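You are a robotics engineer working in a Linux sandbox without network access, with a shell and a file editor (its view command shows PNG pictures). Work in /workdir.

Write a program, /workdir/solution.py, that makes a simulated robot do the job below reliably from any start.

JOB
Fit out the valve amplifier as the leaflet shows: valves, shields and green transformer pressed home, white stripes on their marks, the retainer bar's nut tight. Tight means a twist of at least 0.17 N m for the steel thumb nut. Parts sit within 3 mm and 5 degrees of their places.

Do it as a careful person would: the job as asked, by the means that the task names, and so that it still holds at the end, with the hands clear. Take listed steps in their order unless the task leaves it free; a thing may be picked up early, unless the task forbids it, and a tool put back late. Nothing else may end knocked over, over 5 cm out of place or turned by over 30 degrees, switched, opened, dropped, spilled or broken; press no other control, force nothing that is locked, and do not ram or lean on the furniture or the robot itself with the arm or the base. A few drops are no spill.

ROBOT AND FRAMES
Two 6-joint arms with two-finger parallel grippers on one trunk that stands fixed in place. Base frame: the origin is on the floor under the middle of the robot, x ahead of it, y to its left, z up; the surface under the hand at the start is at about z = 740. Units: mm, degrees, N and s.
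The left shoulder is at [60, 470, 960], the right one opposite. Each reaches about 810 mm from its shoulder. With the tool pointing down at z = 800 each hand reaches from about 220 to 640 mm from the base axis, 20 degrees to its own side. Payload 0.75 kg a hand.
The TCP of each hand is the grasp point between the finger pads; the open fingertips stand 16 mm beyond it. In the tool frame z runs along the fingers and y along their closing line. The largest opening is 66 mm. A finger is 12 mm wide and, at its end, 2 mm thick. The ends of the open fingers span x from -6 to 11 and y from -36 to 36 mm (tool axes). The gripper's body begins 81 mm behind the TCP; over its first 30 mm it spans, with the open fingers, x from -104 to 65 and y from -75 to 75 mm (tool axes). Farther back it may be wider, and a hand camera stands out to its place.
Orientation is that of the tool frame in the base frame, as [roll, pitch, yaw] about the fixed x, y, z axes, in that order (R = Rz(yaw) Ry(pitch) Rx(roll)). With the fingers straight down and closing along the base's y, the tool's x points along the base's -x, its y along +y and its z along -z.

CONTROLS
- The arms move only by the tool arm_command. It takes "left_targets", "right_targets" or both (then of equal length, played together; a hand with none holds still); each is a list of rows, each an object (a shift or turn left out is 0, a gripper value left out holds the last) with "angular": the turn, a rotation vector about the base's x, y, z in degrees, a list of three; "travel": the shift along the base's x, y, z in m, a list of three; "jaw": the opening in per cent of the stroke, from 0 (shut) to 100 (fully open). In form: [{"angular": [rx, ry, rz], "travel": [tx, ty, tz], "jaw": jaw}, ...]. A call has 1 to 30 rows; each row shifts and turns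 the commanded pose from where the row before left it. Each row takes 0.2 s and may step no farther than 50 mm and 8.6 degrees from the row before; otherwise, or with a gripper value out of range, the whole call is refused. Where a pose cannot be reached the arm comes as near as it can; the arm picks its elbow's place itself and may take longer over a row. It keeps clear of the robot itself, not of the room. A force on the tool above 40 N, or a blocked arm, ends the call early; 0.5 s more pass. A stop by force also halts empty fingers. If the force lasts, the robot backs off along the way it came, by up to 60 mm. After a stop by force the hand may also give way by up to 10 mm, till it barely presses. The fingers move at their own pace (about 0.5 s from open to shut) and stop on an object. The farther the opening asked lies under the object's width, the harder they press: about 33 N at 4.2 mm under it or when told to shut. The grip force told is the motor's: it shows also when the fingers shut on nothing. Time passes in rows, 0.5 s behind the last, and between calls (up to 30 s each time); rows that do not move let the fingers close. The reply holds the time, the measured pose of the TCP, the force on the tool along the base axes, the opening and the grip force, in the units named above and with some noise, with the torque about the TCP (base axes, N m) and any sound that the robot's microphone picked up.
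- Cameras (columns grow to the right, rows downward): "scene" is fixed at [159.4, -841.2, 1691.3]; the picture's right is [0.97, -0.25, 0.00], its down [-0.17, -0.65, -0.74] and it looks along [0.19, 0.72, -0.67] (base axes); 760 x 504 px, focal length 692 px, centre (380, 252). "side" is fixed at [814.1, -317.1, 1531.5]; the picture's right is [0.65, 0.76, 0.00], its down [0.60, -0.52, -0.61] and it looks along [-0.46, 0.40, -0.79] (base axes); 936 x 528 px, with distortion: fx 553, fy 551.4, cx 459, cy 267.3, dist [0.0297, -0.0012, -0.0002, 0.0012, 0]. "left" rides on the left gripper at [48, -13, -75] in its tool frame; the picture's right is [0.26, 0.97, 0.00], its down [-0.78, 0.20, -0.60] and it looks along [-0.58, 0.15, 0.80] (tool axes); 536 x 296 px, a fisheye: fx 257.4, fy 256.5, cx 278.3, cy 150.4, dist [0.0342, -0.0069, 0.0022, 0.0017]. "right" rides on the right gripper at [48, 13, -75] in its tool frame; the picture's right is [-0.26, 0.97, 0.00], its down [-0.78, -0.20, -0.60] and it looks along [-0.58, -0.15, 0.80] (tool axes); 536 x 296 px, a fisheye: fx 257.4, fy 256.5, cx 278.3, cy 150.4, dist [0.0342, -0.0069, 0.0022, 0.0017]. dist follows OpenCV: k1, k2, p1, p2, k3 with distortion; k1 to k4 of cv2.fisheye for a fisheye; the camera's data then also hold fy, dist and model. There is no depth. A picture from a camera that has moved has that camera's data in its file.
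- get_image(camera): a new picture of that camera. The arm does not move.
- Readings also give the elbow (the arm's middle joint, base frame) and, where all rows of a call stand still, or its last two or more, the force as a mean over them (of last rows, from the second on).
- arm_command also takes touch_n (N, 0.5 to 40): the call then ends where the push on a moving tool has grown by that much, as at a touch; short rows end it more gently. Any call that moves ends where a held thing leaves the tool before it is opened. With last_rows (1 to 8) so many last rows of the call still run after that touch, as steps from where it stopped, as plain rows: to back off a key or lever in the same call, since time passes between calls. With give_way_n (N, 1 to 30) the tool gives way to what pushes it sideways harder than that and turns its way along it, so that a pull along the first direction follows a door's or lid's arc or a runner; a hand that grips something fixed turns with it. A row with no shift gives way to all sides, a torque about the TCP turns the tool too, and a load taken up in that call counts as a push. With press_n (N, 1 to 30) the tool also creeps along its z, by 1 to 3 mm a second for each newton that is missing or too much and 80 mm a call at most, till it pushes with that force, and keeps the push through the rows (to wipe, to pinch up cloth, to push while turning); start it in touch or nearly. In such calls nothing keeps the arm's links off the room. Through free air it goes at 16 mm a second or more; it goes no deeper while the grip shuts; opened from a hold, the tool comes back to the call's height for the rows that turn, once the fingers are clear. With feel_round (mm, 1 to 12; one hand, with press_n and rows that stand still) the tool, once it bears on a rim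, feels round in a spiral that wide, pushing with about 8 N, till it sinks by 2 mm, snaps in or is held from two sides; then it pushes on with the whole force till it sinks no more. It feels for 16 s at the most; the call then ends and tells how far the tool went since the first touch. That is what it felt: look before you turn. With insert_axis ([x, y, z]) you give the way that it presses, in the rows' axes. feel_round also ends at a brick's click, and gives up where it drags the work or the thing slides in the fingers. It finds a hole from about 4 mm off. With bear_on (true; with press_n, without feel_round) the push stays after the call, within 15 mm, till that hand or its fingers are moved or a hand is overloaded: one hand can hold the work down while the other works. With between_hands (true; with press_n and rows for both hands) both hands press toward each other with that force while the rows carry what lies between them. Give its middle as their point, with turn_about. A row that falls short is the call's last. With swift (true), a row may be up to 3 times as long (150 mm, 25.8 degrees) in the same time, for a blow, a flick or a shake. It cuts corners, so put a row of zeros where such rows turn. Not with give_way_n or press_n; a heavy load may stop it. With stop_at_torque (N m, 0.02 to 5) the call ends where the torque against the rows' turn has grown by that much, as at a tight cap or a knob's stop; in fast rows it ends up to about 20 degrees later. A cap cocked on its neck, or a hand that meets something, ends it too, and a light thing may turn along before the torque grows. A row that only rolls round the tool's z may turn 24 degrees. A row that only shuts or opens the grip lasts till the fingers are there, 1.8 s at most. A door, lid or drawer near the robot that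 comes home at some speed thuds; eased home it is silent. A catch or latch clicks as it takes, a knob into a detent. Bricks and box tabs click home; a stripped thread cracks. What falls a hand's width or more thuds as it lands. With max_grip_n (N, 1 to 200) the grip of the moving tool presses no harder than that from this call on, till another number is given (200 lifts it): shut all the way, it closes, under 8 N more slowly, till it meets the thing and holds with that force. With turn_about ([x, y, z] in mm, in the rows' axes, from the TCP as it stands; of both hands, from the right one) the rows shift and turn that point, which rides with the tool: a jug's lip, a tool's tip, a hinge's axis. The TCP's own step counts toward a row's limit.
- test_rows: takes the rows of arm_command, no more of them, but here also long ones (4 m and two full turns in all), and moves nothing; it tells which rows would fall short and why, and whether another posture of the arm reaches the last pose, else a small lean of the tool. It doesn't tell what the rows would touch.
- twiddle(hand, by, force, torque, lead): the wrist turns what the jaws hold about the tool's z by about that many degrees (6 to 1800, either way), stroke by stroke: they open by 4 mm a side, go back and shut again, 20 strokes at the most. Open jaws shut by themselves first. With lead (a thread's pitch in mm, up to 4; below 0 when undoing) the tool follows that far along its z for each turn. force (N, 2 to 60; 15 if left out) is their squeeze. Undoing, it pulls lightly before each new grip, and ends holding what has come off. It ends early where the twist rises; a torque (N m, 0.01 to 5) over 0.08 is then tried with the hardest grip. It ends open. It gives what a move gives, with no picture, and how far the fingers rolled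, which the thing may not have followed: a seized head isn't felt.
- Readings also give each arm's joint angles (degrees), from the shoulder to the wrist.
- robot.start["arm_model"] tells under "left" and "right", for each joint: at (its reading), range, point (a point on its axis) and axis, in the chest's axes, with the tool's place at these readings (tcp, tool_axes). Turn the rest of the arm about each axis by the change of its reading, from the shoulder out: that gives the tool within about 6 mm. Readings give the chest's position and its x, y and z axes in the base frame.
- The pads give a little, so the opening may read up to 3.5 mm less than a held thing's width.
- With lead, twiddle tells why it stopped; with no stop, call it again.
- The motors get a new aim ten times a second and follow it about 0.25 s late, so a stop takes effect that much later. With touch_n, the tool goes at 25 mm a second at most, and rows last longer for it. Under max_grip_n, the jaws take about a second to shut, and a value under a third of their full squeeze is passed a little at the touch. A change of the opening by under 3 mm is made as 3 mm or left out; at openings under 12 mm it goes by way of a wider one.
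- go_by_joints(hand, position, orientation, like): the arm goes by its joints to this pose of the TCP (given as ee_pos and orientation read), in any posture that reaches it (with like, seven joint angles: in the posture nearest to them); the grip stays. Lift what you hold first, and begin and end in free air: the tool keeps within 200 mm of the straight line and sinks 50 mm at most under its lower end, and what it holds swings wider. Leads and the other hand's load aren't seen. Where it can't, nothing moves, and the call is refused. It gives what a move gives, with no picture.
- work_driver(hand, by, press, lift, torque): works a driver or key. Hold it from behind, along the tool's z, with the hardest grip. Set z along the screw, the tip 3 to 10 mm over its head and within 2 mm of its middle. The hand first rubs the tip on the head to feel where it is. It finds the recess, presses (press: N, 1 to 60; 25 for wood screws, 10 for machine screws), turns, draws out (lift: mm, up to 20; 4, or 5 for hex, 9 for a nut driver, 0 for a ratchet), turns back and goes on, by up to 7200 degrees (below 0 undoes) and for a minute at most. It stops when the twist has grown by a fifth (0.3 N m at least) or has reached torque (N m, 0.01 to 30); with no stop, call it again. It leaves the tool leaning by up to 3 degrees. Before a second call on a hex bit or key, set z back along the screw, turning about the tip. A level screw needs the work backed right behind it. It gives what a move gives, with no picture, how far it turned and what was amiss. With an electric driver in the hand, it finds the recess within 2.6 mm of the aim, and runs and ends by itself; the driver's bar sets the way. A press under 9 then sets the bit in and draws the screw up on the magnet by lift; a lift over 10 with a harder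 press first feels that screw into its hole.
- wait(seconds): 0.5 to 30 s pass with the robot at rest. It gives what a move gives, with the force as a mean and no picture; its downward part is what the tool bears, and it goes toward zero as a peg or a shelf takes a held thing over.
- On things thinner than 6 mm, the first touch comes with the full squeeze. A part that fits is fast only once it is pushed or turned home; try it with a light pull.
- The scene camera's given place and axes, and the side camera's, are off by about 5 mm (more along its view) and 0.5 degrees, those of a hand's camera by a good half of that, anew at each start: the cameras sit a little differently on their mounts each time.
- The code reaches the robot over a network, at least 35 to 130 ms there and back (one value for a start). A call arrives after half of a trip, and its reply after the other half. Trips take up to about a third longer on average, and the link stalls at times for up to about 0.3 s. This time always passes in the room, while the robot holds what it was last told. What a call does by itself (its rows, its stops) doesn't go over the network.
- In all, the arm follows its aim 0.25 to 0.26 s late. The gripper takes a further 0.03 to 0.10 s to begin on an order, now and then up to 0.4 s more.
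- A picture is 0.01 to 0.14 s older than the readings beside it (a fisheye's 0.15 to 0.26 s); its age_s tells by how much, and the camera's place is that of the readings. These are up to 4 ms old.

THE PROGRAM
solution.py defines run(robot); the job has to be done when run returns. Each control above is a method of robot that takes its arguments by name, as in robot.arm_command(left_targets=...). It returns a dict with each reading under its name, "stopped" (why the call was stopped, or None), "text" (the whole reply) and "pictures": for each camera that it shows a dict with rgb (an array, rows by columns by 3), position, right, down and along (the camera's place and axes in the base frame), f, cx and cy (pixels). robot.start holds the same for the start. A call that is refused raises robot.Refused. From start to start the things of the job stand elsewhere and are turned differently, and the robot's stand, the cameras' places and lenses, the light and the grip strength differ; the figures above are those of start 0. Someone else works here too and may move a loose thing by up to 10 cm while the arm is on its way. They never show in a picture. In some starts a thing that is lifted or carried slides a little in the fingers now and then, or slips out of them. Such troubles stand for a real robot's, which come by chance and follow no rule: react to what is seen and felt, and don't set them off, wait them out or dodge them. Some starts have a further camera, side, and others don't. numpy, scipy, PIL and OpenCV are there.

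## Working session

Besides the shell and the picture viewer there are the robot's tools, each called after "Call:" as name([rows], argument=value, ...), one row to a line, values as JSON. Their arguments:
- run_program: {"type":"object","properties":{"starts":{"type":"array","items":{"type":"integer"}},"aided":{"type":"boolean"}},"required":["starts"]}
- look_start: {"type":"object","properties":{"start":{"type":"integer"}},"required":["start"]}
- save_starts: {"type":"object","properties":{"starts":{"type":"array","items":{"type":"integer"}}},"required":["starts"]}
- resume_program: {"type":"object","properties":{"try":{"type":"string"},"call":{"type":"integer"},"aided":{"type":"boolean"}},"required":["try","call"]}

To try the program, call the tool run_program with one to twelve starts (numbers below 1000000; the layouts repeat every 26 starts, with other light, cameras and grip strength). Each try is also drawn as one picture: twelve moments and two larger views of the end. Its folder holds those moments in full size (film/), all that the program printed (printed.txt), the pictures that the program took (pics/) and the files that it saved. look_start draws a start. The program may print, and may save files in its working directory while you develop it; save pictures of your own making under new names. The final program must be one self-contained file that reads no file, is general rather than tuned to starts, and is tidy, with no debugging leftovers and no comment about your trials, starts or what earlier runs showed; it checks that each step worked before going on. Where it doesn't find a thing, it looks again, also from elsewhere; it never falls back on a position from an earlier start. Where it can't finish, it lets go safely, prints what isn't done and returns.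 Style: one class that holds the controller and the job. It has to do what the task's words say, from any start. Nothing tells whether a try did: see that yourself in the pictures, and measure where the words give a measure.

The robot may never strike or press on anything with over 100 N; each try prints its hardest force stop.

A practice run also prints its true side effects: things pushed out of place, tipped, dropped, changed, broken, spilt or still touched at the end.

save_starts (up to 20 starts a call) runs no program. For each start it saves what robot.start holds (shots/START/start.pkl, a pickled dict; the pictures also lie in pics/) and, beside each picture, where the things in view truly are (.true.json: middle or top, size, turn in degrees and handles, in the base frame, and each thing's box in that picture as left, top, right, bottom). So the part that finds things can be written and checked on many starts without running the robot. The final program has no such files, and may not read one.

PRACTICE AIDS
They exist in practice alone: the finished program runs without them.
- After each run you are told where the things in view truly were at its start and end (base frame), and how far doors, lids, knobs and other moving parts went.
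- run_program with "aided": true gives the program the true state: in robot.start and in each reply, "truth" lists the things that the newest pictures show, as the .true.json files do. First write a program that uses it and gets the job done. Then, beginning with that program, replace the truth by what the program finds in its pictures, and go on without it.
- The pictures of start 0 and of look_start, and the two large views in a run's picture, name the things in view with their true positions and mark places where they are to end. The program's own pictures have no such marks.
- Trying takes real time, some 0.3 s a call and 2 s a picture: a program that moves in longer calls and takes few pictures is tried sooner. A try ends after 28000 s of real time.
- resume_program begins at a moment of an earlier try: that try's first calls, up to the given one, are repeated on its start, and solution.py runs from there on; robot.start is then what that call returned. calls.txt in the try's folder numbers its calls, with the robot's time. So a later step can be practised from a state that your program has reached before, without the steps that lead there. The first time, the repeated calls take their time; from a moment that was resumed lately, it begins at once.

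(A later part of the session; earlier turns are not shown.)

```bash
cd /workdir; cat src/70_handle.py
```

```text
    # ---------------------------------------------------------------- taking, holding and letting go

    def put_at(self, part, foot, frame):
        part.foot, part.frame, part.solid = foot, frame, self.solid_of(part.kind, foot, frame)

    @staticmethod
    def hand_for(part, foot, frame):
        """The tool pose that puts a held part at this pose."""
        axes = frame @ part.inside[1].T
        return foot - axes @ part.inside[0], axes

    def held_pose(self, arm, inside=None):
        place, axes = self.tool_pose(arm)
        foot, frame = inside or arm.holds.inside
        return place + axes @ foot, axes @ frame

    def hold_as(self, arm, foot, frame):
        """Notes where the held part is in the hand."""
        part, (place, axes) = arm.holds, self.tool_pose(arm)
        part.inside = ((foot - place) @ axes, axes.T @ frame)
        part.cloud = part.inside[0] + self.cloud_of(part.kind) @ part.inside[1].T

    def past_load(self, view):
        """The view with the held part blanked out."""
        mask = self.open_area(view)
        if view.arm.holds:
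            corners = self.project(view, view.arm.holds.cloud, self.mounted(view.arm, view.mount))
            hull = cv2.convexHull(np.rint(np.clip(corners, -2000, 2000)).astype(np.int32))
            cv2.polylines(cv2.fillConvexPoly(mask, hull, 0.0), [hull], True, 0.0, 9)
        return Record(**{**vars(view), "layers": {**view.layers, "open": mask}})

    def vantage(self, arm, place, axes, points, solids):
        """Joint angles near a tool pose, and no lower, from which the camera sees most of these points."""
        view = self.past_load(Record(**{**vars(arm.view), "gap": arm.gap}))
        ways = np.meshgrid(np.arange(-30.0, 151.0, 15.0), np.arange(-60.0, 61.0, 20.0), np.arange(0.0, 61.0, 20.0), np.arange(0.0, 37.0, 12.0))
        ways = np.stack(ways, -1).reshape(-1, 4)
        places, axes = place + ways[:, :3] @ spin(2, bearing(axes[:, 1]) + 90.0).T, axes @ spin(1, ways[:, 3])
        camera = self.mounted(arm)
        seen = self.sample(cv2.erode(view.layers["open"], np.ones((13, 13)), borderValue=0), self.project(view, (points - places[:, None]) @ axes, camera))
        eyes = np.repeat(places + axes @ camera[0], len(points), axis=0)
        seen *= self.in_sight(eyes, np.tile(points, (len(places), 1)), solids).reshape(seen.shape)
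        joints, stretch = self.inverse(arm, places, axes)
        score = np.minimum(seen.mean(1), 0.95) - np.linalg.norm(ways * (1, 1, 1, 2.5), axis=1) / 500.0
        score -= 9.0 * ((stretch > 599.0) | (joints[:, 4] < 9.0) | np.any((joints < JOINT_LOW) | (joints > JOINT_HIGH), axis=1))
        best = np.argsort(-score)[:150]
        room = self.clearance(arm, places[best], axes[best], arm.gap, self.solids(arm.holds), arm.holds and arm.holds.cloud)
        best = best[np.argmax(score[best] - 0.05 * np.maximum(10.0 - room, 0.0))]
        return self.joints_for(arm, places[best], axes[best])

    def confirm(self, part, views, steps):
        """Corrects the pose of a loose part by close views; tells whether it shows there."""
        solids, tell, lying = self.solids(part), TELLTALES[part.kind][0], part.frame[2, 2] < 0.7
        solids = solids[solids[:, 6] > TABLE + 20.0]
        foot, frame = part.foot, part.frame
        if steps:
            level = SHAPES[part.kind].radius - tell * frame[2, 2] if lying else 12.0 * (foot[2] > TABLE + 6.0)
            foot, frame = self.home_in(views, part.kind, np.append(foot[:2], TABLE + level), frame, 1.5, steps, solids)
        depth = 0.5 if steps else 2.0
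        spread = (4, 4, depth, 2, 2, 6) if lying else (5, 5, depth, 0.5, 0.5, 5 if part.kind == "bar" else 0.01)
        fit = self.fit(views, part.kind, foot, frame, spread, (6, 3, 2), tell, solids)
        part.score = self.match(views, part.kind, fit.foot[None], fit.frame[None], 1.5, solids)[0] + fit.share / 2
        if part.score > 0.45:
            self.put_at(part, fit.foot, fit.frame)
        return part.score > 0.45

    def forget(self, part):
        self.parts = [other for other in self.parts if other is not part]
        self.last_seen = part.foot

    def take(self, move):
        """Finds a part again from close by, grips it and lifts it."""
        part, arm = move.part, move.arm
        part.inside = ((part.foot - move.place) @ move.axes, move.axes.T @ part.frame)
        self.set_jaw(arm, self.opening_for(arm, part, move.place, move.axes), 1)
        points = part.foot + self.cloud_of(part.kind) @ part.frame.T
        self.travel(arm, self.vantage(arm, np.append(move.place[:2], part.solid[6] + 28.0), move.axes, points, self.solids(part)), rest=2)
        views = [self.look(arm)]
        if not self.confirm(part, views, 5):
            self.forget(part)
            raise Trouble(f"a {NAMES[part.kind]} is not where it was")
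        self.reach_for(arm, part)
        views.append(self.look(arm))
        self.confirm(part, views, 0)
        self.read_stripe(part, views, self.solids(part))
        self.clasp(arm, part)
        self.move(arm, *self.raised(arm, arm.joints, self.tool_pose(arm)[0][2] + 35.0, 602.0), 10.0, rest=1)
        self.inspect(arm)

    def reach_for(self, arm, part):
        """Brings the open fingers down on both sides of a part."""
        pad = np.array([PAD[0], 0.0, self.depth_for(part)])
        place, axes = self.hand_for(part, part.foot, part.frame)
        above = self.raised(arm, self.joints_for(arm, place, axes), part.solid[6] + 28.0, 602.0)[0]
        self.travel(arm, self.joints_for(arm, above, axes), rest=1)
        self.settle(arm, pad, above + axes @ pad, 2.0, 8.0)
        if not self.lower(arm, pad, place + axes @ pad, axes):
            raise Trouble(f"the fingers met something over a {NAMES[part.kind]}")
        self.settle(arm, pad, place + axes @ pad, 1.5, 2.5)

    def clasp(self, arm, part):
        """Shuts the fingers on a part, which they bring into the middle and square to themselves."""
        place, axes = self.hand_for(part, part.foot, part.frame)
        self.settle(arm, PAD, place + axes @ PAD)
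        self.set_jaw(arm, 0.0)
        if abs(arm.gap - 2.0 * SHAPES[part.kind].radius + 1.0) > 3.5:
            self.set_jaw(arm, 2.0 * SHAPES[part.kind].radius + OPENING + 3.0)
            raise Trouble(f"the fingers did not close on the {NAMES[part.kind]}")
        place, axes = self.tool_pose(arm)
        across = axes[:, 1] @ part.frame * ((0, 1, 0) if part.kind == "bar" else (1, 1, 0))
        turn = twist(np.degrees(np.cross(part.frame @ unit(across), axes[:, 1])))
        foot = place + turn @ (part.foot - place)
        arm.holds = part
        self.hold_as(arm, foot - ((foot - place) @ axes[:, 1]) * axes[:, 1], turn @ part.frame)
        part.gripped = part.inside

    def inspect(self, arm, carried=True):
        """Looks at the held part and corrects how it sits in the fingers, also after a slip."""
        part, view = arm.holds, self.look(arm)
        if arm.gap < 2.0 * SHAPES[part.kind].radius - 9.0:
            arm.holds = None
            self.forget(part)
            self.last_seen = view.tool[0]
            raise Trouble(f"the {NAMES[part.kind]} slipped out of the fingers")
        foot, frame = self.held_pose(arm, part.gripped)
        basis = np.column_stack([np.cross(view.tool[1][:, 1], frame[:, 2]), view.tool[1][:, 1], frame[:, 2]])
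        pad = view.tool[0] + view.tool[1] @ PAD
        spread = (1.0, 1.0, 1.5, 1.5, 3.0, 1.5) if part.kind == "bar" else (0.5, 1.5, 1.5, 1.5, 0.3, 0.01)
        fit = self.fit([view], part.kind, foot, frame, spread, (5, 3, 2), (pad - foot) @ frame, None, basis)
        if carried:
            slips = np.stack(np.meshgrid(np.arange(-6.0, 6.1, 1.5), np.arange(-15.0, 6.1, 1.5), np.arange(-18.0, 18.1, 3.0)), -1).reshape(-1, 3)
            turns = basis @ spin(1, slips[:, 2]) @ basis.T
            feet, frames = pad + turns @ (foot - pad) + slips[:, :2] @ basis[:, ::2].T, turns @ frame
            size = np.linalg.norm(slips * (4.0, 1.0, 0.5 if part.kind == "bar" else 2.5), axis=1)
            best = np.argmax(self.match([view], part.kind, feet, frames, 1.5, ()) - 0.008 * size)
            slid = self.fit([view], part.kind, feet[best], frames[best], spread, (5, 3, 2), (pad - foot) @ frame, None, basis)
            if slid.share > max(fit.share + 0.18, 0.5):
                self.hold_as(arm, slid.foot, slid.frame)
                part.gripped, fit = part.inside, slid
        if fit.share > 0.4:
            self.hold_as(arm, fit.foot, fit.frame)
        self.put_at(part, *self.held_pose(arm))
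        return view

    def read_stripe(self, part, views, solids=()):
        """Turns a keyed part's first axis toward its stripe as the views show it; the more squarely seen, the more it counts."""
        if part.kind not in STRIPES:
            return
        total, weight = self.stripe_signs(views, part.kind, part.foot, part.frame, solids)
        score = ndimage.gaussian_filter1d(total / (weight + 0.5), 2.0, mode="wrap")
        near = score.argmax() + np.arange(-10, 11)
        if score.max() < 0.04 or weight[near % 360].min() < 0.3:
            part.looked += ndimage.minimum_filter1d(weight, 21, mode="wrap")
            part.doubt = np.inf if part.looked[0] > 1.5 and part.doubt > 3.0 else part.doubt
            return
        angle = wrap(np.average(near, weights=np.maximum(score[near % 360] - 0.5 * score.max(), 0.0)))
        eye = (views[-1].place - part.foot) @ part.frame
        doubt = np.hypot(0.9, 5.0 * np.sin(np.radians(bearing(eye) - angle))) + 3.0 * (len(views) > 2)
        share = 1.0 if abs(angle) > 12.0 else 1.0 / (1.0 + (doubt / part.doubt) ** 2)
        turn = spin(2, share * angle)
        part.frame, part.looked = part.frame @ turn, np.zeros(360)
        part.doubt = doubt if abs(angle) > 12.0 else min(doubt, part.doubt)
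        part.inside, part.gripped = ((foot, frame @ turn) for foot, frame in (part.inside, part.gripped))

    def best_turn(self, arm, foot, frame, free=True):
        """Axes for the held part at a place that suit the hand: any turn of `frame`, the nearer the better for a stripe."""
        part = arm.holds
        turns = np.arange(-180.0, 180.0, 180.0 if part.kind == "bar" else TURN_STEP)
        frames = frame @ spin(2, turns)
        places, axes = self.hand_for(part, foot, frames)
        merit = self.rate(arm, part.kind, foot, frame, places, axes, self.solids(part))
        if part.kind in TURNED and not free:
            merit = self.with_leeway(merit) - 0.012 * np.abs(turns) * np.isfinite(part.doubt)
        return frames[merit.argmax()], merit.max()

    def opening_for(self, arm, part, place, axes):
        """How wide the fingers may open round a part at this tool pose."""
        gaps, solids = np.minimum(2.0 * SHAPES[part.kind].radius + np.arange(8.0, 25.0, 2.0), STROKE), self.solids(part)
        rooms = [self.room(place + self.finger_cloud(gap) @ axes.T, solids).min() for gap in gaps]
        return gaps[np.argmax(np.minimum(rooms, (gaps - gaps[0]) / 2.0 + 4.0) + 0.01 * gaps)]

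    def release(self, arm):
        """Opens the fingers without a jerk and lifts them clear of the part."""
        part = arm.holds
        self.relax(arm, 0.8)
        self.set_jaw(arm, self.opening_for(arm, part, *self.tool_pose(arm)), 2)
        arm.holds = None
        self.rise(arm, part.solid[6] + 30.0)

    def rise(self, arm, height):
        self.move(arm, *self.raised(arm, arm.joints, height, 602.0), 10.0)

    def set_down(self, arm, spot, frame):
        """Stands the held part on the bench."""
        part = arm.holds
        frame, merit = self.best_turn(arm, spot, frame)
        self.travel(arm, self.joints_for(arm, *self.hand_for(part, spot + 22.0 * UP, frame)), rest=2)
        self.inspect(arm)
        self.move(arm, *self.hand_for(part, spot + 7.0 * UP, frame), 6.0, rest=2)
        self.touch_down(arm, part.inside[0], spot - 12.0 * UP)
        foot, frame = self.held_pose(arm)
        self.put_at(part, np.append(foot[:2], np.clip(foot[2], TABLE - 3.0, TABLE + 3.0)), spin(2, bearing(frame[:, 0])))
        part.moves += 1
        self.release(arm)
```

```bash
cd /workdir; cat src/75_fit.py src/80_job.py dev/e16.py dev/build.py
```

```text
    # ---------------------------------------------------------------- putting parts on the amplifier

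    def sight_again(self, views, amp):
        """The amplifier's pose as these views have it; follows the amplifier if it has been moved."""
        others = [part.solid for part in self.parts if part is not views[0].arm.holds]
        views = [self.past_load(view) for view in views]
        sighting = self.sight_amp(views, amp, (3.0, 0.7), (7, 3, 2, 1.5), others)
        if sighting.share < 0.45:
            raise Trouble("the amplifier is not where it was")
        return sighting.amp

    def line_up(self, arm, spot, level):
        """Brings the held part's foot over a spot of the amplifier by sight; gives the amplifier's pose as this hand sees it."""
        part, amp, views = arm.holds, self.amp, []
        frame, merit = self.best_turn(arm, *self.home_pose(part.kind, spot), False)
        if merit < -3.0:
            raise Trouble(f"the {NAMES[part.kind]} is held wrongly for its place")
        frame = amp[1].T @ frame
        place, axes = self.hand_for(part, self.on_amp(*spot, level + 14.0), amp[1] @ frame)
        points = self.on_amp(*spot, level) + rings((20.0, 0.0))[::4]
        self.travel(arm, self.vantage(arm, place, axes, points, self.solids(part)), rest=2)
        views.append(self.inspect(arm))
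        amp = self.sight_again(views, amp)
        self.travel(arm, self.joints_for(arm, *self.hand_for(part, self.on_amp(*spot, level + 14.0, amp), amp[1] @ frame)), rest=2)
        views.append(self.inspect(arm))
        amp = self.sight_again(views, amp)
        self.move(arm, *self.hand_for(part, self.on_amp(*spot, level + 6.0, amp), amp[1] @ frame), 6.0, rest=2)
        self.settle(arm, part.inside[0], self.on_amp(*spot, level + 6.0, amp), 4.0, 2.0)
        return amp

    def turn_of(self, arm, part, frame):
        """How far the part in this hand is turned about the upright of these axes."""
        return bearing(frame.T @ self.held_pose(arm, part.inside)[1][:, 0])

    def free_turns(self, arm, part, foot, frame):
        """How far the hand can go round a seated part, either way from where it is."""
        turns = np.arange(-240.0, 241.0, 4.0)
        places, axes = self.hand_for(part, foot, frame @ spin(2, self.turn_of(arm, part, frame) + turns))
        merit = self.rate(arm, part.kind, foot, frame, places, axes, self.solids(part))
        free = merit > min(merit[50:71].max() - 2.5, 2.0, merit[60] - 0.3)
        return -4.0 * np.argmin(np.append(free[59::-1], False)), 4.0 * np.argmin(np.append(free[61:], False))

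    def swivel(self, arm, part, foot, frame, angle):
        """Carries the hand round the axis of a seated part."""
        start, joints, path = self.turn_of(arm, part, frame), arm.joints, []
        count = int(abs(angle) / 6.0) + 1
        for share in np.arange(1, count + 1) / count:
            joints = self.joints_for(arm, *self.hand_for(part, foot, frame @ spin(2, start + share * angle)), joints)
            path.append(joints)
        self.follow(arm, path, rest=2)

    def regrip(self, arm, foot, frame, angle):
        """Lets a seated part go and takes it again this much farther round."""
        part = arm.holds
        self.put_at(part, foot, frame @ spin(2, self.turn_of(arm, part, frame)))
        self.release(arm)
        part.inside = (part.inside[0], part.inside[1] @ spin(2, -angle))
        self.set_jaw(arm, self.opening_for(arm, part, *self.hand_for(part, foot, part.frame)), 1)
        self.reach_for(arm, part)
        self.clasp(arm, part)
        part.doubt = np.hypot(part.doubt, 0.7)

    def turn_by(self, arm, foot, frame, angle):
        """Turns a seated part, with new grips where the hand runs out of room."""
        part = arm.holds
        for _ in range(16):
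            low, high = self.free_turns(arm, part, foot, frame)
            step = np.clip(angle, low - 2.0, high + 2.0)
            if abs(step) < min(abs(angle), 12.0):
                self.regrip(arm, foot, frame, np.clip(-angle - 12.0 * np.sign(angle), low, high))
                continue
            before = self.turn_of(arm, part, frame)
            self.swivel(arm, part, foot - 0.7 * UP, frame, step)
            angle -= step + wrap(self.turn_of(arm, part, frame) - before - step)
            if abs(angle) < 0.7:
                return
        raise Trouble(f"there is no room to turn the {NAMES[part.kind]}")

    def face(self, arm, foot, frame, angle):
        """Takes a seated part anew this much farther round, turning it back first as far as the hand lacks room."""
        while abs(angle) > 12.0:
            low, high = self.free_turns(arm, arm.holds, foot, frame)
            if high - low < 12.0:
                raise Trouble(f"there is no room to turn the {NAMES[arm.holds.kind]}")
            back = np.clip(np.clip(angle, low, high) - angle, low, high)
            if abs(back) > 4.0:
                self.swivel(arm, arm.holds, foot - 0.7 * UP, frame, back)
            step = np.clip(angle, low - back, high - back)
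            self.regrip(arm, foot, frame, step)
            angle -= step

    def stripe_to_mark(self, arm, foot, frame):
        """Takes a seated part so that the camera sees its stripe squarely, and turns it from there to the mark."""
        part = arm.holds
        for _ in range(8):
            view = self.inspect(arm, False)
            self.read_stripe(part, [view])
            camera, turn = bearing((view.place - part.foot) @ part.frame), self.turn_of(arm, part, frame)
            if part.doubt < 2.3 and abs(turn) < 1.2:
                return
            if part.doubt < 2.3:
                self.turn_by(arm, foot, frame, -turn)
                part.doubt = min(part.doubt, 2.2)
            elif np.isfinite(part.doubt):
                self.face(arm, foot, frame, -camera)
            else:
                angles = wrap(np.arange(360.0) - camera)
                self.face(arm, foot, frame, angles[np.argmax(ndimage.uniform_filter1d(np.exp(-part.looked), 80, mode="wrap") * (400.0 - np.abs(angles)))])
        raise Trouble(f"the stripe of the {NAMES[part.kind]} could not be brought to its mark")

    def plug_in(self, arm, spot):
        """Seats the held valve or transformer in its socket, turns it to its mark and presses it home."""
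        part = arm.holds
        amp = self.line_up(arm, spot, RIM)
        home, frame = self.home_pose(part.kind, spot, amp)
        sunk = self.land(arm, part.inside[0], self.on_amp(*spot, RIM, amp), RIM - SHAPES[part.kind].home)
        if sunk < (1.5 if part.kind == "small" else 5.0):
            raise Trouble(f"the {NAMES[part.kind]} did not go into its socket")
        seat = self.spot(arm, part.inside[0])
        if part.kind in STRIPES:
            self.stripe_to_mark(arm, seat, frame)
            self.touch_down(arm, part.inside[0], seat - 2.0 * UP)
        self.press_home(arm, spot, seat, frame)

    def press_home(self, arm, spot, seat, frame):
        """Presses the held part in and lets it go; takes it anew if it does not snap or pops out again."""
        part = arm.holds
        for _ in range(3):
            self.sounds = []
            self.press(arm, part.inside[0], seat)
            self.put_at(part, seat, frame @ spin(2, self.turn_of(arm, part, frame)))
            if "snap" not in self.sounds:
                break
            self.release(arm)
            if self.sounds[-1] == "snap":
                part.home = spot
                self.put_at(part, *self.home_pose(part.kind, spot))
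                return
            self.reach_for(arm, part)
            self.clasp(arm, part)
            if part.kind in STRIPES:
                self.stripe_to_mark(arm, seat, frame)
        raise Trouble(f"the {NAMES[part.kind]} did not snap in")

    def leave_home(self, arm, spot):
        part = arm.holds
        part.home = spot
        self.put_at(part, *self.home_pose(part.kind, spot))
        self.release(arm)

    def cover(self, arm, spot):
        """Lowers the held shield over a small valve and presses it onto the socket."""
        part, shoulder = arm.holds, SHAPES["small"].home + SHAPES["small"].height - 5.5
        amp = self.line_up(arm, spot, shoulder + 3.0)
        point, axes, rim = part.inside[0], self.tool_pose(arm)[1], self.on_amp(*spot, RIM, amp)
        self.aim_over(arm, point, self.on_amp(*spot, shoulder, amp))
        self.sounds = []
        if self.touch_down(arm, point, self.on_amp(*spot, shoulder - 2.0, amp), False) > 1.5 or not self.lower(arm, point, rim + 2.0 * UP, axes):
            raise Trouble("the shield does not slide down over its valve")
        self.settle(arm, point, rim + 3.5 * UP, 0.6, 2.5)
        if self.touch_down(arm, point, rim - 8.0 * UP) > 4.5 and not self.seek(arm, point, rim, 2.8):
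            raise Trouble("the shield does not go over its socket")
        self.touch_down(arm, point, rim - 10.0 * UP)
        if self.sounds[-1:] == ["pop"]:
            raise Trouble("a small valve popped out under its shield")
        self.press_home(arm, spot, np.append(rim[:2], self.spot(arm, point)[2]), amp[1])

    def onto_post(self, arm, depth):
        """Lines the hole of the held part up with the post and lets it sink this far."""
        part = arm.holds
        amp = self.line_up(arm, POST, POST_TOP)
        if self.land(arm, part.inside[0], self.on_amp(*POST, POST_TOP, amp), depth) < 3.5:
            raise Trouble(f"the {NAMES[part.kind]} did not go onto the post")
        return amp

    def lay_bar(self, arm, spot):
        """Lowers the bar over the post till it lies on the post's shoulder and the large valves."""
        amp = self.onto_post(arm, 12.0)
        home, point = self.home_pose("bar", spot, amp)[0], arm.holds.inside[0]
        if self.touch_down(arm, point, home - 2.0 * UP) > 4.5 and not self.seek(arm, point, home, 2.0):
            raise Trouble("the retainer bar does not come down on the valves")
        self.leave_home(arm, spot)

    def screw_on(self, arm, spot):
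        """Sets the nut on the post and turns it down, stroke by stroke, till the twist rises."""
        part = arm.holds
        amp = self.onto_post(arm, 9.0)
        home, frame = self.home_pose("nut", spot, amp)
        foot, twists, turned = home + NUT_RUN * UP, [], 0.0
        while turned < 2.0 * 360.0 * NUT_RUN / PITCH:
            low, high = self.free_turns(arm, part, foot, frame)
            if high - low < 12.0:
                raise Trouble("there is no room to turn the thumb nut")
            if twists or high > 30.0:
                self.regrip(arm, foot, frame, min(high, 150.0 + low))
                low -= min(high, 150.0 + low)
            self.swivel(arm, part, foot - 0.7 * UP, frame, low)
            twists.append(self.reply[arm.side + "_torque"][2])
            turned -= low
            foot = home + max(NUT_RUN - PITCH * turned / 360.0, 0.0) * UP
            if len(twists) > 5 and min(twists[-2:]) > np.median(twists) + 0.2:
                self.leave_home(arm, spot)
                return
        raise Trouble("the thumb nut does not get tight")

    # ---------------------------------------------------------------- the job

    def take_stock(self, views):
        """Finds the bench, the fixtures and the parts in the views of a survey."""
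        self.find_bench(views)
        self.find_fixtures(views)
        self.find_parts(views, (self.front + 5.0, self.back - 10.0), (self.middle - 290.0, self.middle + 290.0))
        self.back = max([self.back] + [part.foot[0] + SHAPES[part.kind].radius + 20.0 for part in self.parts])
        for part in self.parts:
            if part.kind == "bar":
                self.fixtures.append(np.array([*part.foot[:2], bearing(part.frame[:, 0]), 20.0, 24.0, 0.0, TABLE + 20.0]))
            self.read_stripe(part, [view for view in views if np.linalg.norm(view.place - part.foot) < 480.0], self.solids(part))

    def steps(self):
        """The places to fill, in the leaflet's order; where that is free, the awkward ones first."""
        valves = self.in_order([(kind, spot) for kind, spots in SOCKETS.items() for spot in spots])
        return valves + self.in_order([("shield", spot) for spot in SOCKETS["small"]], valves) + [("bar", POST), ("nut", POST)]

    def advance(self, kind, spot):
        """Carries one part: to its place, or out of harm's way."""
        move = self.next_move(kind, spot)
        if move.merit < -3.0:
            raise Trouble(f"neither hand can take the {NAMES[kind]} to its place")
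        self.take(move)
        if move.aside:
            self.set_down(move.arm, *move.aside)
        else:
            {"shield": self.cover, "bar": self.lay_bar, "nut": self.screw_on}.get(kind, self.plug_in)(move.arm, spot)
def checkpoint(robot):
    import glob, re
    t = robot.start['t']; best = None
    for p in sorted(glob.glob(f'/workdir/runs/*_start{here()}/printed.txt'), reverse=True):
        for name, call, tt in re.findall(r'dump (\S+) call (\d+) t (\S+)', open(p).read()):
            if abs(float(tt) - t) < .051: return load(robot, os.path.dirname(p) + f'/{name}.pkl')
def run(robot):
    watch()
    if robot.start['t'] > 1:
        F, d = checkpoint(robot); upgrade(F); steps = d.get('steps')
        if not steps: F.take_stock(d['views']); steps = F.steps()
        del d
    else:
        F = Fitter(Spy(robot)); Log.quiet = True; views = F.survey(); dump(F, 'survey', views=views); Log.quiet = False; Log.views = []
        F.take_stock(views); del views; steps = F.steps()
    k = 0
    try:
        for kind, spot in steps:
            while not any(p.kind == kind and p.home == spot for p in F.parts):
                dump(F, f'm{k}', views=Log.views, steps=steps); Log.views = []; k += 1
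                F.advance(kind, spot)
    except Exception:
        traceback.print_exc()
    dump(F, f'm{k}', views=Log.views, steps=steps)
import glob,sys,os
root=os.path.dirname(os.path.abspath(__file__))+'/..'
def core(): return ''.join(open(f).read() for f in sorted(glob.glob(root+'/src/[0-8]*.py')))
if __name__=='__main__':
    tail=open(root+'/dev/harness.py').read()+''.join(open(f).read() for f in sys.argv[1:]) if len(sys.argv)>1 else open(root+'/src/99_run.py').read()
    open(root+'/solution.py','w').write(core().rstrip()+'\n\n\n'+tail)
    compile(open(root+'/solution.py').read(),'solution.py','exec')
```

```bash
cd /workdir; cat dev/harness.py dev/lib.py dev/ed.py dev/vw.py dev/tr3.py dev/feas2.py
```

```text
import pickle, time, traceback, os
np.set_printoptions(precision=2, suppress=True, linewidth=170)
class Spy:
    def __init__(s, robot, first=0):
        s.r = robot; s.start = robot.start; s.Refused = robot.Refused; s.n = first; s.log = []; s.trace = None; s.truth = robot.start.get('truth')
    def __getattr__(s, name):
        def call(**kw):
            o = getattr(s.r, name)(**kw); s.n += 1
            if 'heard' in o.get('text', ''): print('   HEARD', s.n, [l for l in o['text'].split('\n') if 'heard' in l])
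            if s.trace and name == 'arm_command': s.trace(o)
            if o.get('truth'): s.truth = o['truth']
            s.log.append((s.n, name, kw, {k: v for k, v in o.items() if k != 'pictures'}))
            return o
        return call
def slim(F, views):
    for v in views:
        v.layers = {}
def dump(F, name, **extra):
    d = {k: v for k, v in F.__dict__.items() if k != 'robot'}
    class P(pickle.Pickler):
        def reducer_override(self, o):
            if type(o) is Record and hasattr(o, 'layers'):
                st = dict(o.__dict__); st['layers'] = {}; st['rgb'] = np.clip(o.rgb, 0, 255).astype(np.uint8)
                return Record, (), st
            return NotImplemented
    P(open(name + '.pkl', 'wb')).dump(dict(state=d, call=F.robot.n, log=F.robot.log, **extra)); F.robot.log = []
    print('dump', name, 'call', F.robot.n, 't', F.reply['t'])
def load(robot, path):
    d = pickle.load(open(path, 'rb')); F = Fitter.__new__(Fitter); F.__dict__.update(d['state']); F.robot = Spy(robot, d['call'])
    F.outlines = {}
    if not hasattr(F, 'field'): F.field = np.full(FIELD_SIZE, 99.0, np.float32)
    for a in F.arms.values():
        if not hasattr(a, 'aim'): a.aim = a.joints + a.lead; a.slid = np.zeros(6)
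    for v in list(d.get('views', [])) + [s.view for s in F.sightings]:
        if v.rgb is not None: v.rgb = np.clip(np.rint(v.rgb), 0, 255).astype(np.uint8)
    return F, d
def truth_things(s):
    import glob, json
    th = {}
    for f in glob.glob(f'/workdir/shots/{s%26}/pics/*.true.json'):
        for t in json.load(open(f))['things']: th[(t['name'], tuple(t['centre']))] = t
    return list(th.values())
def from_truth(F, s):
    th = truth_things(s); a = [t for t in th if t['name'] == 'valve amplifier'][0]
    off = F.on_amp(0, 1, DECK)[:2] - a['centre'][:2]; F.parts = []; F.fixtures = []; F.body = F.body_cloud(); F.back = 680.
    for t in th:
        k = {'large valve': 'large', 'small valve': 'small', 'green transformer': 'green', 'valve shield': 'shield', 'steel thumb nut': 'nut', 'retainer bar': 'bar'}.get(t['name'])
        c = np.array(t['centre'], float) + [*off, 0]; z = t['size']
        if k and k != 'bar': F.parts.append(Record(kind=k, c=c, t=t, solid=np.array([*c[:2], 0, 0, 0, z[0] / 2 if t['tilt'] < 45 else 30, t['foot_top_z'][1]])))
        elif k: F.parts.append(Record(kind=k, c=c, t=t, solid=np.array([*c[:2], t['yaw'], z[0] / 2, z[1] / 2, 0, t['foot_top_z'][1]])))
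        elif t['name'] != 'valve amplifier': F.fixtures.append(np.array([*c[:2], t['yaw'], z[0] / 2, z[1] / 2, 0, t['foot_top_z'][1]]))
def recal(F):
    old = F.sightings; F.sightings = []
    for g in old: F.add_sighting(F.sight_amp(g.view, F.amp, (4, 2), (4, 2, 1.5)))
    F.calibrate(); F.calibrate()
def near(F, x, y): return min(F.parts, key=lambda p: np.hypot(p.c[0] - x, p.c[1] - y))
def closeup(F, arm, target, turn, lean, dist, off=22):
    target = np.array(target, float); axes = attitude(bearing(target - arm.shoulder) + turn, lean)
    for d in np.arange(dist, 300, 8.):
        place = target - axes @ (d * np.array([-np.sin(np.radians(off)), 0, np.cos(np.radians(off))]) + (48, 0, -75))
        if F.inverse(arm, place, axes)[1] < 580 and F.clearance(arm, place, axes, arm.gap, F.solids(arm.holds), arm.holds and arm.holds.cloud) > 12:
            return F.joints_for(arm, place, axes)
def show(F, arm, tag=''):
    p, A = F.tool_pose(arm); r = F.reply; s = arm.side
    extra = [l for l in r['text'].split('\n') if not any(k in l for k in ('_ee_pos', '_orientation', '_force', '_torque', '_gripper', 'joint angles', '_elbow', 'chest', 'mean force', 'joints allow', 'stopped in')) and not l.startswith('t:')]
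    print(f'{tag:10s} #{F.robot.n} t{r["t"]:.1f} pad', p + A @ PAD, 'lean %.1f roll %.1f head %.1f' % (np.degrees(np.arccos(-A[2, 2])), np.degrees(A[2, 1]), bearing(A[:, 1]) - 90), 'F', np.array(r[s + '_force']), 'tq %.1f %.1f Tz %.2f Tt %.2f' % (*tq_of(F, arm)[1:3], r[s + '_torque'][2], r[s + '_torque'] @ A[:, 2]), 'gap', arm.gap, r[s + '_gripper_force'], r['stopped'] or '', ' | '.join(extra))
def at(point, axes): return np.array(point, float) - axes @ PAD, axes
def lead_for(F, arm, force, point, joints=None):
    joints = arm.joints if joints is None else joints
    _, _, pts, dirs = F.forward(arm, joints + F.offsets(arm, joints))
    tq = np.sum(dirs * np.cross(point - pts, force), axis=1) / 1000
    return tq / STIFFNESS + np.clip(tq / STIFFNESS * 3, -FRICTION, FRICTION)
def tru(F, name):
    F.robot.get_image(camera='side')
    c = min((F.tool_pose(a)[0] for a in F.arms.values()), key=lambda p: p[2])
    for t in sorted([t for t in F.robot.truth if name in t['name']], key=lambda t: np.linalg.norm(t['centre'] - c))[:1]: print('   truth', t['name'], t['centre'], t['yaw'], t['tilt'], t['foot_top_z'])
def cloud_for(arm, F, c, r, z0, z1):
    p, A = F.tool_pose(arm); pts = np.vstack([F.circle((c[0], c[1], z), r, 8)[0] for z in np.linspace(z0, z1, 5)]); return (pts - p) @ A
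def slopes_of(F, arm, point):
    _, _, pts, dirs = F.forward(arm, arm.joints + F.offsets(arm, arm.joints))
    return np.radians(np.cross(dirs, point - pts).T)
def fine_change(F, arm, point, shift):
    S = slopes_of(F, arm, point) * (1, 1, 0, 1, 1, 0)
    return np.linalg.solve(S.T @ S + np.diag([0.05, 0.05, 1, 0.2, 0.05, 1]), S.T @ shift)
def bear(F, arm, point, base, force):
    tq = np.degrees(slopes_of(F, arm, point)).T @ (-UP * force) / 1000
    return base + tq / STIFFNESS + FRICTION * (0, 1, 0, 0, 0, 0)
def true_of(F, name, c):
    F.robot.get_image(camera='side')
    return sorted([t for t in F.robot.truth if name in t['name']], key=lambda t: np.linalg.norm(np.array(t['centre'][:2]) - c[:2]))[0]
def xpick(F, arm, p, heading, lean, h, gap, views, r):
    c = p.c[:2]; A = attitude(heading, lean); foot, top = p.t['foot_top_z']
    F.travel(arm, F.joints_for(arm, *at([*c, top + 30], A))); F.set_jaw(arm, gap)
    F.move(arm, *at([*c, foot + h], A)); F.settle(arm, PAD, np.array([*c, foot + h])); show(F, arm, 'at'); views.append(F.look(arm))
    F.set_jaw(arm, 0); show(F, arm, 'shut'); views.append(F.look(arm))
    p.cloud = cloud_for(arm, F, c, r, foot, top); arm.holds = p; h = F.spot(arm)[2] - foot
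    F.move(arm, *at([*c, foot + h + 60], A)); show(F, arm, 'up'); views.append(F.look(arm))
    return h
def xseek(F, arm, s, G, drop=2.5, calls=8, force=2.5, grow=1.2, r0=1.0):
    base = arm.joints + fine_change(F, arm, s, G - F.spot(arm) - 2.5 * UP)
    F.send(arm, [bear(F, arm, s, base, 1.5)], rest=2); out = [F.spot(arm) - G]; k = 0
    while F.spot(arm)[2] > G[2] - drop and k < calls:
        aims = []
        for u in np.arange(4 * k, 4 * k + 4) + 1:
            ch = fine_change(F, arm, s, (r0 + u / 12 * grow) * compass(np.array(u * 30.)))
            aims.append(bear(F, arm, s, base, force) + ch + np.sign(ch) * FRICTION * (1, 0, 0, 1, 1, 0) * .7)
        F.send(arm, aims); k += 1; out.append(F.spot(arm) - G)
    print('   seek', *[o.round(1) for o in out])
def xpress(F, arm, s, name, forces=(4, 8, 12, 15, 18, 21, 24, 27, 30)):
    base = arm.joints.copy()
    for f in forces:
        F.send(arm, [bear(F, arm, s, base, f)], rest=2); show(F, arm, f'f{f}')
        if 'heard' in F.reply['text'] or F.reply['stopped']: break
    tru(F, name)
    F.send(arm, [arm.joints], rest=2); show(F, arm, 'relax')
def parts_from_truth(F):
    for p in F.parts:
        t = p.t; p.frame = spin(2, t['yaw']); p.foot = np.array([*p.c[:2], t['foot_top_z'][0]]); p.solid = F.solid_of(p.kind, p.foot, p.frame); p.home = None
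def xmove(F, p, foot, frame, views, skip=()):
    so = F.solids(p); src = F.grip_tables(p.kind, p.foot, p.frame, so)
    so2 = F.solids(p, *skip); so2 = so2[(np.hypot(*(so2[:, :2] - foot[:2]).T) > 2) | (so2[:, 6] < 803) | (p.kind == 'bar')]
    dst = F.grip_tables(p.kind, foot, frame, so2); m = F.best_move(src, dst); arm = m.arm; sh = SHAPES[p.kind]
    i, j = m.source.merit[m.index].argmax(), m.target.merit[m.index].argmax()
    P, A = m.source.places[m.index][i], m.source.axes[m.index][i]; P2, A2 = m.target.places[m.index][j], m.target.axes[m.index][j]
    print(p.kind, arm.side, 'merit %.1f' % m.merit, sh.grips[m.index[0]], LEANS[m.index[1]], bearing(A[:, 1]) - 90, bearing(A2[:, 1]) - 90)
    pad = np.array([PAD[0], 0, sh.depth])
    F.travel(arm, F.joints_for(arm, *F.raised(arm, F.joints_for(arm, P, A), P[2] + sh.height - sh.grips[m.index[0]][1] + 30))); F.set_jaw(arm, 2 * sh.radius + 16); views.append(F.look(arm))
    F.move(arm, P + 6 * UP, A); F.settle(arm, pad, P + A @ pad); show(F, arm, 'at'); views.append(F.look(arm))
    F.set_jaw(arm, 0); show(F, arm, 'shut'); views.append(F.look(arm))
    P, A1 = F.tool_pose(arm); p.cloud = (p.foot + F.cloud_of(p.kind) @ p.frame.T - P) @ A1; arm.holds = p
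    p.infoot = (p.foot - P) @ A1; p.infoot[1] = 0
    F.move(arm, *F.raised(arm, arm.joints, P[2] + 50)); views.append(F.look(arm))
    return arm, A2
def xhover(F, arm, p, goal, A, views, name, up=25):
    F.travel(arm, F.joints_for(arm, goal + up * UP - A @ p.infoot, A), rest=2); views.append(F.look(arm))
    F.move(arm, goal + 4 * UP - A @ p.infoot, A); F.settle(arm, p.infoot, goal + 3 * UP, 0.4); show(F, arm, 'near'); views.append(F.look(arm)); tru(F, name)
    return F.spot(arm) - 3 * UP
def xdone(F, arm, p, foot, frame, views, name):
    F.set_jaw(arm, 2 * SHAPES[p.kind].radius + 12); arm.holds = None; p.foot, p.frame = foot, frame; p.solid = F.solid_of(p.kind, foot, frame); views.append(F.look(arm))
    F.move(arm, *F.raised(arm, arm.joints, p.solid[6] + 40)); tru(F, name); views.append(F.look(arm))
def orbit(F, arm, centre, angle, step=5., rise=0., start=None):
    joints = arm.joints if start is None else start; P, A = F.tool_pose(arm, joints); path = []
    n = int(abs(angle) / step) + 1
    for u in np.arange(1, n + 1) / n:
        R = spin(2, angle * u); joints = F.joints_for(arm, centre + R @ (P - centre) + UP * rise * u, R @ A, joints); path.append(joints)
    return path
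def xset(F, arm, p, foot, A, views, name):
    G = xhover(F, arm, p, foot, A, views, name)
    for k in range(4):
        pass; show(F, arm, 'down')
        if F.spot(arm)[2] < G[2] + .7: break
    tru(F, name); F.send(arm, [arm.joints]); xdone(F, arm, p, foot, np.eye(3), views, name)
def xinsert(F, arm, p, q, A, views, name, press=True):
    s = F.on_amp(*q, RIM + 1); G = xhover(F, arm, p, s, A, views, name)
    xseek(F, arm, s, G); show(F, arm, 'sought'); tru(F, name); views.append(F.look(arm))
    if press: xpress(F, arm, s, name)

def tracer(F, arm):
    def t(o):
        keep = (arm.joints, F.reply); F.take_readings(o); show(F, arm, '  .'); arm.joints, F.reply = keep
    F.robot.trace = t

def tq_of(F, arm):
    P, A, pts, dirs = F.forward(arm, arm.joints); r = F.reply
    return -np.sum(dirs * (np.array(r[arm.side + '_torque']) + np.cross(P - 200 * A[:, 2] - pts, r[arm.side + '_force']) / 1000), 1)


def fmt(x, n=1): return np.array2string(np.round(np.asarray(x, float), n), separator=',').replace(' ', '')
class Log:
    depth = 0; views = []; quiet = False
def watch():
    def hook(name, after, before=None):
        f = getattr(Fitter, name)
        def g(self, *a, **k):
            n = getattr(self.robot, 'n', 0); st = before(self, *a, **k) if before else None
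            try: r = f(self, *a, **k)
            except Trouble as e: print(f'  {name} raised: {e}'); raise
            m = after(self, r, st, *a, **k)
            if m and not Log.quiet: print(f'  #{self.robot.n} {name}({self.robot.n - n}) {m}')
            return r
        setattr(Fitter, name, g)
    def look(F, r, st, arm): Log.views.append(r); r.tag = len(Log.views) - 1; r.held = None
    hook('look', look)
    def nm(F, r, st, kind, spot):
        ax = r.part.frame.T @ r.axes
        return f'==== {kind} {spot}: {r.part.kind} at {fmt(r.part.foot, 0)} {r.arm.side} merit {r.merit:.1f} lean {np.degrees(np.arctan2(np.cross(ax[:, 1], UP) @ ax[:, 2], -ax[2, 2])):.0f} head {bearing(r.axes[:, 1]) - 90:.0f} h {((r.place + r.axes @ PAD - r.part.foot) @ r.part.frame)[2]:.0f} aside {r.aside and fmt(r.aside[0], 0)} t {F.reply["t"]:.0f}'
    hook('next_move', nm)
    def cf(F, r, st, part, views, steps):
        views[-1].held = (part.kind, part.foot, part.frame)
        return f'v{views[-1].tag} score {part.score:.2f} moved {fmt(part.foot - st)} z {part.foot[2]:.1f} tilt {fmt(np.degrees(part.frame[:2, 2]))}'
    hook('confirm', cf, lambda F, part, views, steps: part.foot)
    def fit(F, r, st, *a, **k): Log.fit0 = getattr(Log, 'fit', r); Log.fit = r
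    hook('fit', fit)
    def ins(F, r, st, arm, carried=True):
        p = arm.holds; r.held = (p.kind, p.foot, p.frame)
        return f'v{r.tag} share {Log.fit0.share:.2f}/{Log.fit.share:.2f} change {fmt((Log.fit0 if carried else Log.fit).change[:5])} gap {arm.gap}' + (f' SLIP {fmt(p.gripped[0] - st[0])}' if p.gripped is not st else '')
    hook('inspect', ins, lambda F, arm, *a: arm.holds.gripped)
    hook('read_stripe', lambda F, r, st, part, *a: part.kind in STRIPES and f'doubt {part.doubt:.1f} dir {bearing(part.frame[:, 0]):.1f} true {tdir(F, part)}')
    def sa(F, r, st, *a, **k): Log.sight = r
    hook('sight_amp', sa)
    def sg(F, r, st, views, amp):
        views[-1].amp = r
        return f'share {Log.sight.share:.2f} n {Log.sight.count} off {fmt(r[0] - F.amp[0])} {fmt(untwist(r[1] @ F.amp[1].T))}' + err(F, views[-1].arm, r)
    def err(F, arm, amp):
        p = arm.holds; T = F.robot.truth
        if not T or not p: return ''
        a = [t for t in T if t['name'] == 'valve amplifier']; foot, frame = F.held_pose(arm); c = foot + frame[:, 2] * SHAPES[p.kind].height / 2
        q = sorted([t for t in T if NAMES[p.kind].split()[0] in t['name']], key=lambda t: np.linalg.norm(t['centre'] - c))
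        if not a or not q: return ''
        a, q = a[0], q[0]; tr = spin(2, -a['yaw']) @ (np.array(q['centre']) - [*a['centre'][:2], DECK]) + (0, 1, 0); es = (c - amp[0]) @ amp[1]
        return f' | true-est (tool x,y,z) {fmt((amp[1] @ (tr - es)) @ spin(2, bearing(F.tool_pose(arm)[1][:, 1]) - 90))} tilt {q["tilt"]} est {fmt(np.degrees((amp[1].T @ frame)[:2, 2]))}'
    hook('sight_again', sg)
    def se(F, r, st, arm, point, goal, within=1.2, height=1.8):
        m = F.spot(arm, point) - goal
        if np.hypot(*m[:2]) > within or abs(m[2]) > height: return 'MISS ' + fmt(m)
    hook('settle', se)
    hook('touch_down', lambda F, r, st, arm, point, goal, *a: fmt(F.spot(arm, point) - goal))
    hook('regrip', lambda F, r, st, arm, foot, frame, angle: f'{angle:.0f} gap {arm.gap}')
    hook('aim_over', lambda F, r, st, arm, point, goal: fmt(F.spot(arm, point) - goal))
    hook('seek', lambda F, r, st, arm, point, goal, *a: f'{r} {fmt(F.spot(arm, point) - goal)}')
    hook('lower', lambda F, r, st, arm, point, goal, *a: not r and f'{r} {fmt(F.spot(arm, point) - goal)}')
    hook('press', lambda F, r, st, arm, point, goal: f'{r} {fmt(F.spot(arm, point) - goal)}')
    hook('swivel', lambda F, r, st, arm, part, foot, frame, angle: f'{angle:.1f} turn {F.turn_of(arm, part, frame):.1f} off {fmt(F.spot(arm, part.inside[0]) - foot)} Tz {F.reply[arm.side + "_torque"][2]:.2f}')
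def tdir(F, p):
    q = sorted([t for t in F.robot.truth or [] if NAMES[p.kind].split()[0] in t['name']], key=lambda t: np.linalg.norm(t['centre'] - p.foot - 30 * UP))
    return q and (wrap(q[0]['yaw'] - 90), q[0]['tilt'])
def upgrade(F):
    for k, v in dict().items(): F.__dict__.setdefault(k, v)
    F.sounds = []
    for p in F.parts:
        if not hasattr(p, 'doubt'): p.doubt = 5. if p.stripe_known else np.inf
    for a in F.arms.values():
        if not hasattr(a, 'view'): a.view = [s.view for s in F.sightings if s.view.arm is a][-1]
def here():
    return int(os.getcwd().split('start')[-1].split('_')[0])
import sys,os,pickle,time,json,glob
sys.path.insert(0,os.path.dirname(os.path.abspath(__file__)))
import build
open('/tmp/core_%d.py'%os.getpid(),'w').write(build.core())
exec(compile(build.core(),'/tmp/core_%d.py'%os.getpid(),'exec'))
from mont import mont
np.set_printoptions(precision=2, suppress=True, linewidth=170)
class Fake:
    Refused=Exception
    def __init__(s,start): s.start=start
def things(s):
    th={}
    for f in glob.glob(f'/workdir/shots/{s%26}/pics/*.true.json'):
        for t in json.load(open(f))['things']: th[(t['name'],tuple(t['centre']))]=t
    return list(th.values())
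def draw(view,pts,col=(0,255,255),im=None,k=3):
    if im is None: im=cv2.resize(np.clip(view.rgb,0,255).astype(np.uint8),None,fx=k,fy=k,interpolation=cv2.INTER_CUBIC)
    for p in np.reshape(pts,(-1,2)):
        if np.all(np.abs(p)<5000): cv2.circle(im,tuple(np.rint((p+.5)*k-.5).astype(int).tolist()),1,col,-1)
    return im
exec(open(os.path.dirname(os.path.abspath(__file__))+'/harness.py').read())
def get(path):
    F,d=load(Fake({}),path); return F,d
def slab(views,O,U,W,ur,vr,res,grid=10,gamma=.65):
    uu,vv=np.meshgrid(np.arange(*ur,res),np.arange(vr[1],vr[0],-res)); P=np.array(O,float)+uu[...,None]*U+vv[...,None]*W; ims=[]
    for v in views:
        uv=Fitter.project(v,P).astype(np.float32); ims.append(cv2.remap(v.rgb,uv[...,0],uv[...,1],cv2.INTER_CUBIC))
    im=(255*np.clip(np.median(ims,0)/255,0,1)**gamma).astype(np.uint8).copy()
    if not grid: return im
    for g in range(int(np.ceil(ur[0]/grid))*grid,int(ur[1]),grid):
        x=int(round((g-ur[0])/res)); cv2.putText(im,str(g),(x-8,12),0,.3,(0,255,255))
        for g2 in range(int(np.ceil(vr[0]/grid))*grid,int(vr[1]),grid): cv2.circle(im,(x,int(round((vr[1]-g2)/res))),1,(0,255,255),-1)
    for g in range(int(np.ceil(vr[0]/grid))*grid,int(vr[1]),grid): cv2.putText(im,str(g),(1,int(round((vr[1]-g)/res))+3),0,.3,(0,255,255))
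    return im
def sideview(v,P,w,zr,res,z0=740,**k):
    d=np.r_[P[:2],0]-v.place; U=unit(np.array([d[1],-d[0],0])); return slab([v],[P[0],P[1],z0],U,UP,(-w,w),zr,res,**k)
def save(im,path='/tmp/m.png'): cv2.imwrite(path,np.ascontiguousarray(im[...,::-1]))

KIND={'large valve': 'large', 'small valve': 'small', 'green transformer': 'green', 'valve shield': 'shield', 'steel thumb nut': 'nut', 'retainer bar': 'bar', 'valve rack':'rack','wooden rest':'rest'}
SURV=sorted(glob.glob('/workdir/runs/03[12]_start*/survey.pkl'),key=lambda p:int(p.split('start')[1].split('/')[0]))
def sno(p): return int(p.split('start')[1].split('/')[0])
def truth_in(F,s):
    th=things(s); a=[t for t in th if t['name']=='valve amplifier'][0]; dy=wrap(bearing(F.amp[1][:,0])-a['yaw']); R=spin(2,dy*.5); out=[]
    for t in th:
        if t['name'] in KIND:
            c=F.on_amp(0,1,0)*(1,1,0)+R@(np.array(t['centre'],float)-[*a['centre'][:2],0]); out.append(Record(kind=KIND[t['name']],c=c,t=t))
    return out
def overlay(v,kind,foot,frame,k=4,pad=14,gamma=.7,pose=None):
    place=v.place
    E=Fitter.outline(kind,(place-foot)@frame); uv=np.vstack([Fitter.project(v,foot+p[x]@frame.T) for p,_,_,x in E])
    im=cv2.resize((255*np.clip(v.rgb/235,0,1)**gamma).astype(np.uint8),None,fx=k,fy=k,interpolation=cv2.INTER_CUBIC); draw(v,uv,(255,0,255),im,k)
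    a=np.clip(uv.min(0)-pad,0,None).astype(int)*k; b=np.clip(uv.max(0)+pad,20,None).astype(int)*k
    return im[min(a[1],im.shape[0]-8):b[1],min(a[0],im.shape[1]-8):b[0]]
def crops(F,V,c,n=5,half=55,size=260):
    c=np.array(c,float); L=[]
    for v in V:
        uv=F.project(v,c[None]); 
        if F.sample(F.layer(v,'open'),uv)[0]>.99: L.append((np.linalg.norm(c-v.place),v))
    out=[]
    for d,v in sorted(L,key=lambda e:e[0])[:n]:
        e=unit(c-v.place); U=unit(np.cross(e,[1,0,0.01])); W=np.cross(U,e)
        out.append(slab([Record(**{**v.__dict__,'rgb':v.rgb.astype(np.float32)})],c,U,W,(-half,half),(-half,half),2*half/size,grid=0,gamma=.75))
    return out
def sub(path, old, new):
    path='/workdir/'+path; s=open(path).read(); assert s.count(old)==1, (path, s.count(old), old); open(path,'w').write(s.replace(old,new,1))
def fn(path, name, new):
    """replace a whole method"""
    import re
    path='/workdir/'+path; s=open(path).read()
    m=re.search(r'^(    @staticmethod\n)?    def '+name+r'\(.*?(?=^    def |^    @static|^    # ---|\Z)', s, re.S|re.M); assert m, name
    tail='\n' if m.end()<len(s) and new.strip() else ''
    open(path,'w').write(s[:m.start()]+(new.strip('\n')+'\n' if new.strip() else '')+tail+s[m.end():])
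from lib import *
def pic(F,v,k=2,ov=True):
    im=cv2.resize((255*np.clip(v.rgb/240,0,1)**.75).astype(np.uint8),None,fx=k,fy=k,interpolation=cv2.INTER_CUBIC)
    if ov and getattr(v,'held',None):
        kind,foot,frame=v.held; E=Fitter.outline(kind,(v.place-foot)@frame); draw(v,np.vstack([Fitter.project(v,foot+p[x]@frame.T) for p,_,_,x in E]),(255,0,255),im,k)
    if ov and getattr(v,'amp',None):
        E=F.amp_outline((v.place-v.amp[0])@v.amp[1]); draw(v,Fitter.project(v,v.amp[0]+np.vstack([e[0] for e in E])@v.amp[1].T),(0,255,255),im,k)
    return im
if __name__=='__main__':
    F,d=get(glob.glob('/workdir/runs/'+sys.argv[1]+'.pkl')[0]); V=d['views']; idx=[int(a) for a in sys.argv[3:]] or range(len(V))
    mont([pic(F,V[i]) for i in idx],'/tmp/m.png',int(sys.argv[2]),min(1,1.75/int(sys.argv[2])),list(idx))
from lib import *
F,d=get(glob.glob('/workdir/runs/'+sys.argv[1]+'.pkl')[0]); a,b=int(sys.argv[2]),int(sys.argv[3]); V=d['views']; arm=V[-1].arm
kind,foot,frame=V[-1].held; P,A=V[-1].tool; pt=(foot-P)@A; ax=A.T@frame[:,2]
spots=[F.on_amp(*q,0) for s in list(SOCKETS.values())+[[POST]] for q in s]; ref=min(spots,key=lambda s:np.hypot(*(s-foot)[:2]))*(1,1,0)
for n,name,kw,r in d['log']:
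    if n>b or n<a: continue
    if name=='get_image':
        T=r.get('truth') or []; print(n,'image',[(t['name'][:7],t['centre'][2],t['tilt']) for t in T if t['centre'][2]>815 and 'ampl' not in t['name']]); continue
    F.take_readings(r); P,A=F.tool_pose(arm); rows=kw.get(arm.side+'_targets',[]); f=lambda v,n=1:' '.join(f'%5.{n}f'%x for x in v)
    print(n,'cmd',f(sum(np.array(x['travel'])*1000 for x in rows)),'| foot',f(P+A@pt-ref),'tilt',f(np.degrees((A@ax)[:2])),'| F',f(r[arm.side+'_force']),'| tq/k',f(tq_of(F,arm)/STIFFNESS,2),'gap',arm.gap,[l for l in r['text'].split('\n') if 'heard' in l] or '')
from lib import *
def world(s):
    F,d=get('/workdir/runs/031_start0/survey.pkl'); F.sightings=[]
    for a in F.arms.values(): a.error[:]=0
    th=things(s); a=[t for t in th if t['name']=='valve amplifier'][0]
    F.amp=(np.array([*a['centre'][:2],DECK])-spin(2,a['yaw'])@(0,1,0),spin(2,a['yaw'])); F.parts=[]; F.fixtures=[]; rng=np.random.default_rng(s)
    for t in th:
        k=KIND.get(t['name']); c=np.array(t['centre'],float); z=t['size']
        if k in SHAPES:
            fr=spin(2,t['yaw']-90*(k in STRIPES)) if t['tilt']<45 else spin(2,rng.uniform(0,360))@spin(1,90)
            p=Record(kind=k,foot=c-fr[:,2]*SHAPES[k].height/2,frame=fr,home=None,stripe_known=k in STRIPES,moves=0,misses=0); p.solid=F.solid_of(k,p.foot,fr); F.parts.append(p)
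        elif t['name']!='valve amplifier': F.fixtures.append(np.array([*c[:2],t['yaw'],z[0]/2,z[1]/2,0,t['foot_top_z'][1]+8*(k=='rest')]))
    P=np.array([p.foot for p in F.parts]); F.middle=(P[:,1].min()+P[:,1].max())/2; F.back=P[:,0].max()+45; F.front=237 if P[:,0].min()<310 else 290
    return F
if __name__=='__main__':
  for s in map(int,sys.argv[1:]):
    t0=time.process_time(); F=world(s)
    valves=F.in_order([(k,q) for k in SOCKETS for q in SOCKETS[k]]); steps=valves+F.in_order([('shield',q) for q in SOCKETS['small']],valves)+[('bar',POST),('nut',POST)]; out=[]
    for k,q in steps:
        if not F.loose(k): out.append(k+' none'); continue
        for _ in range(6):
            m=F.next_move(k,q); p=m.part; ax=p.frame.T@m.axes; lean=np.degrees(np.arccos(-ax[2,2]))*np.sign(-ax[2,0]+1e-9)
            out.append('%s%s%s %.0f/%.0f'%('>' if m.aside else '',p.kind[:2],m.arm.side[0].upper(),m.merit,lean))
            p.foot,p.frame=m.aside or F.home_pose(k,q); p.solid=F.solid_of(p.kind,p.foot,p.frame); p.moves+=1
            if not m.aside: p.home=q; break
    print(s,'%.0fs yaw%.0f'%(time.process_time()-t0,bearing(F.amp[1][:,0])),' | '.join(out),flush=True)
```

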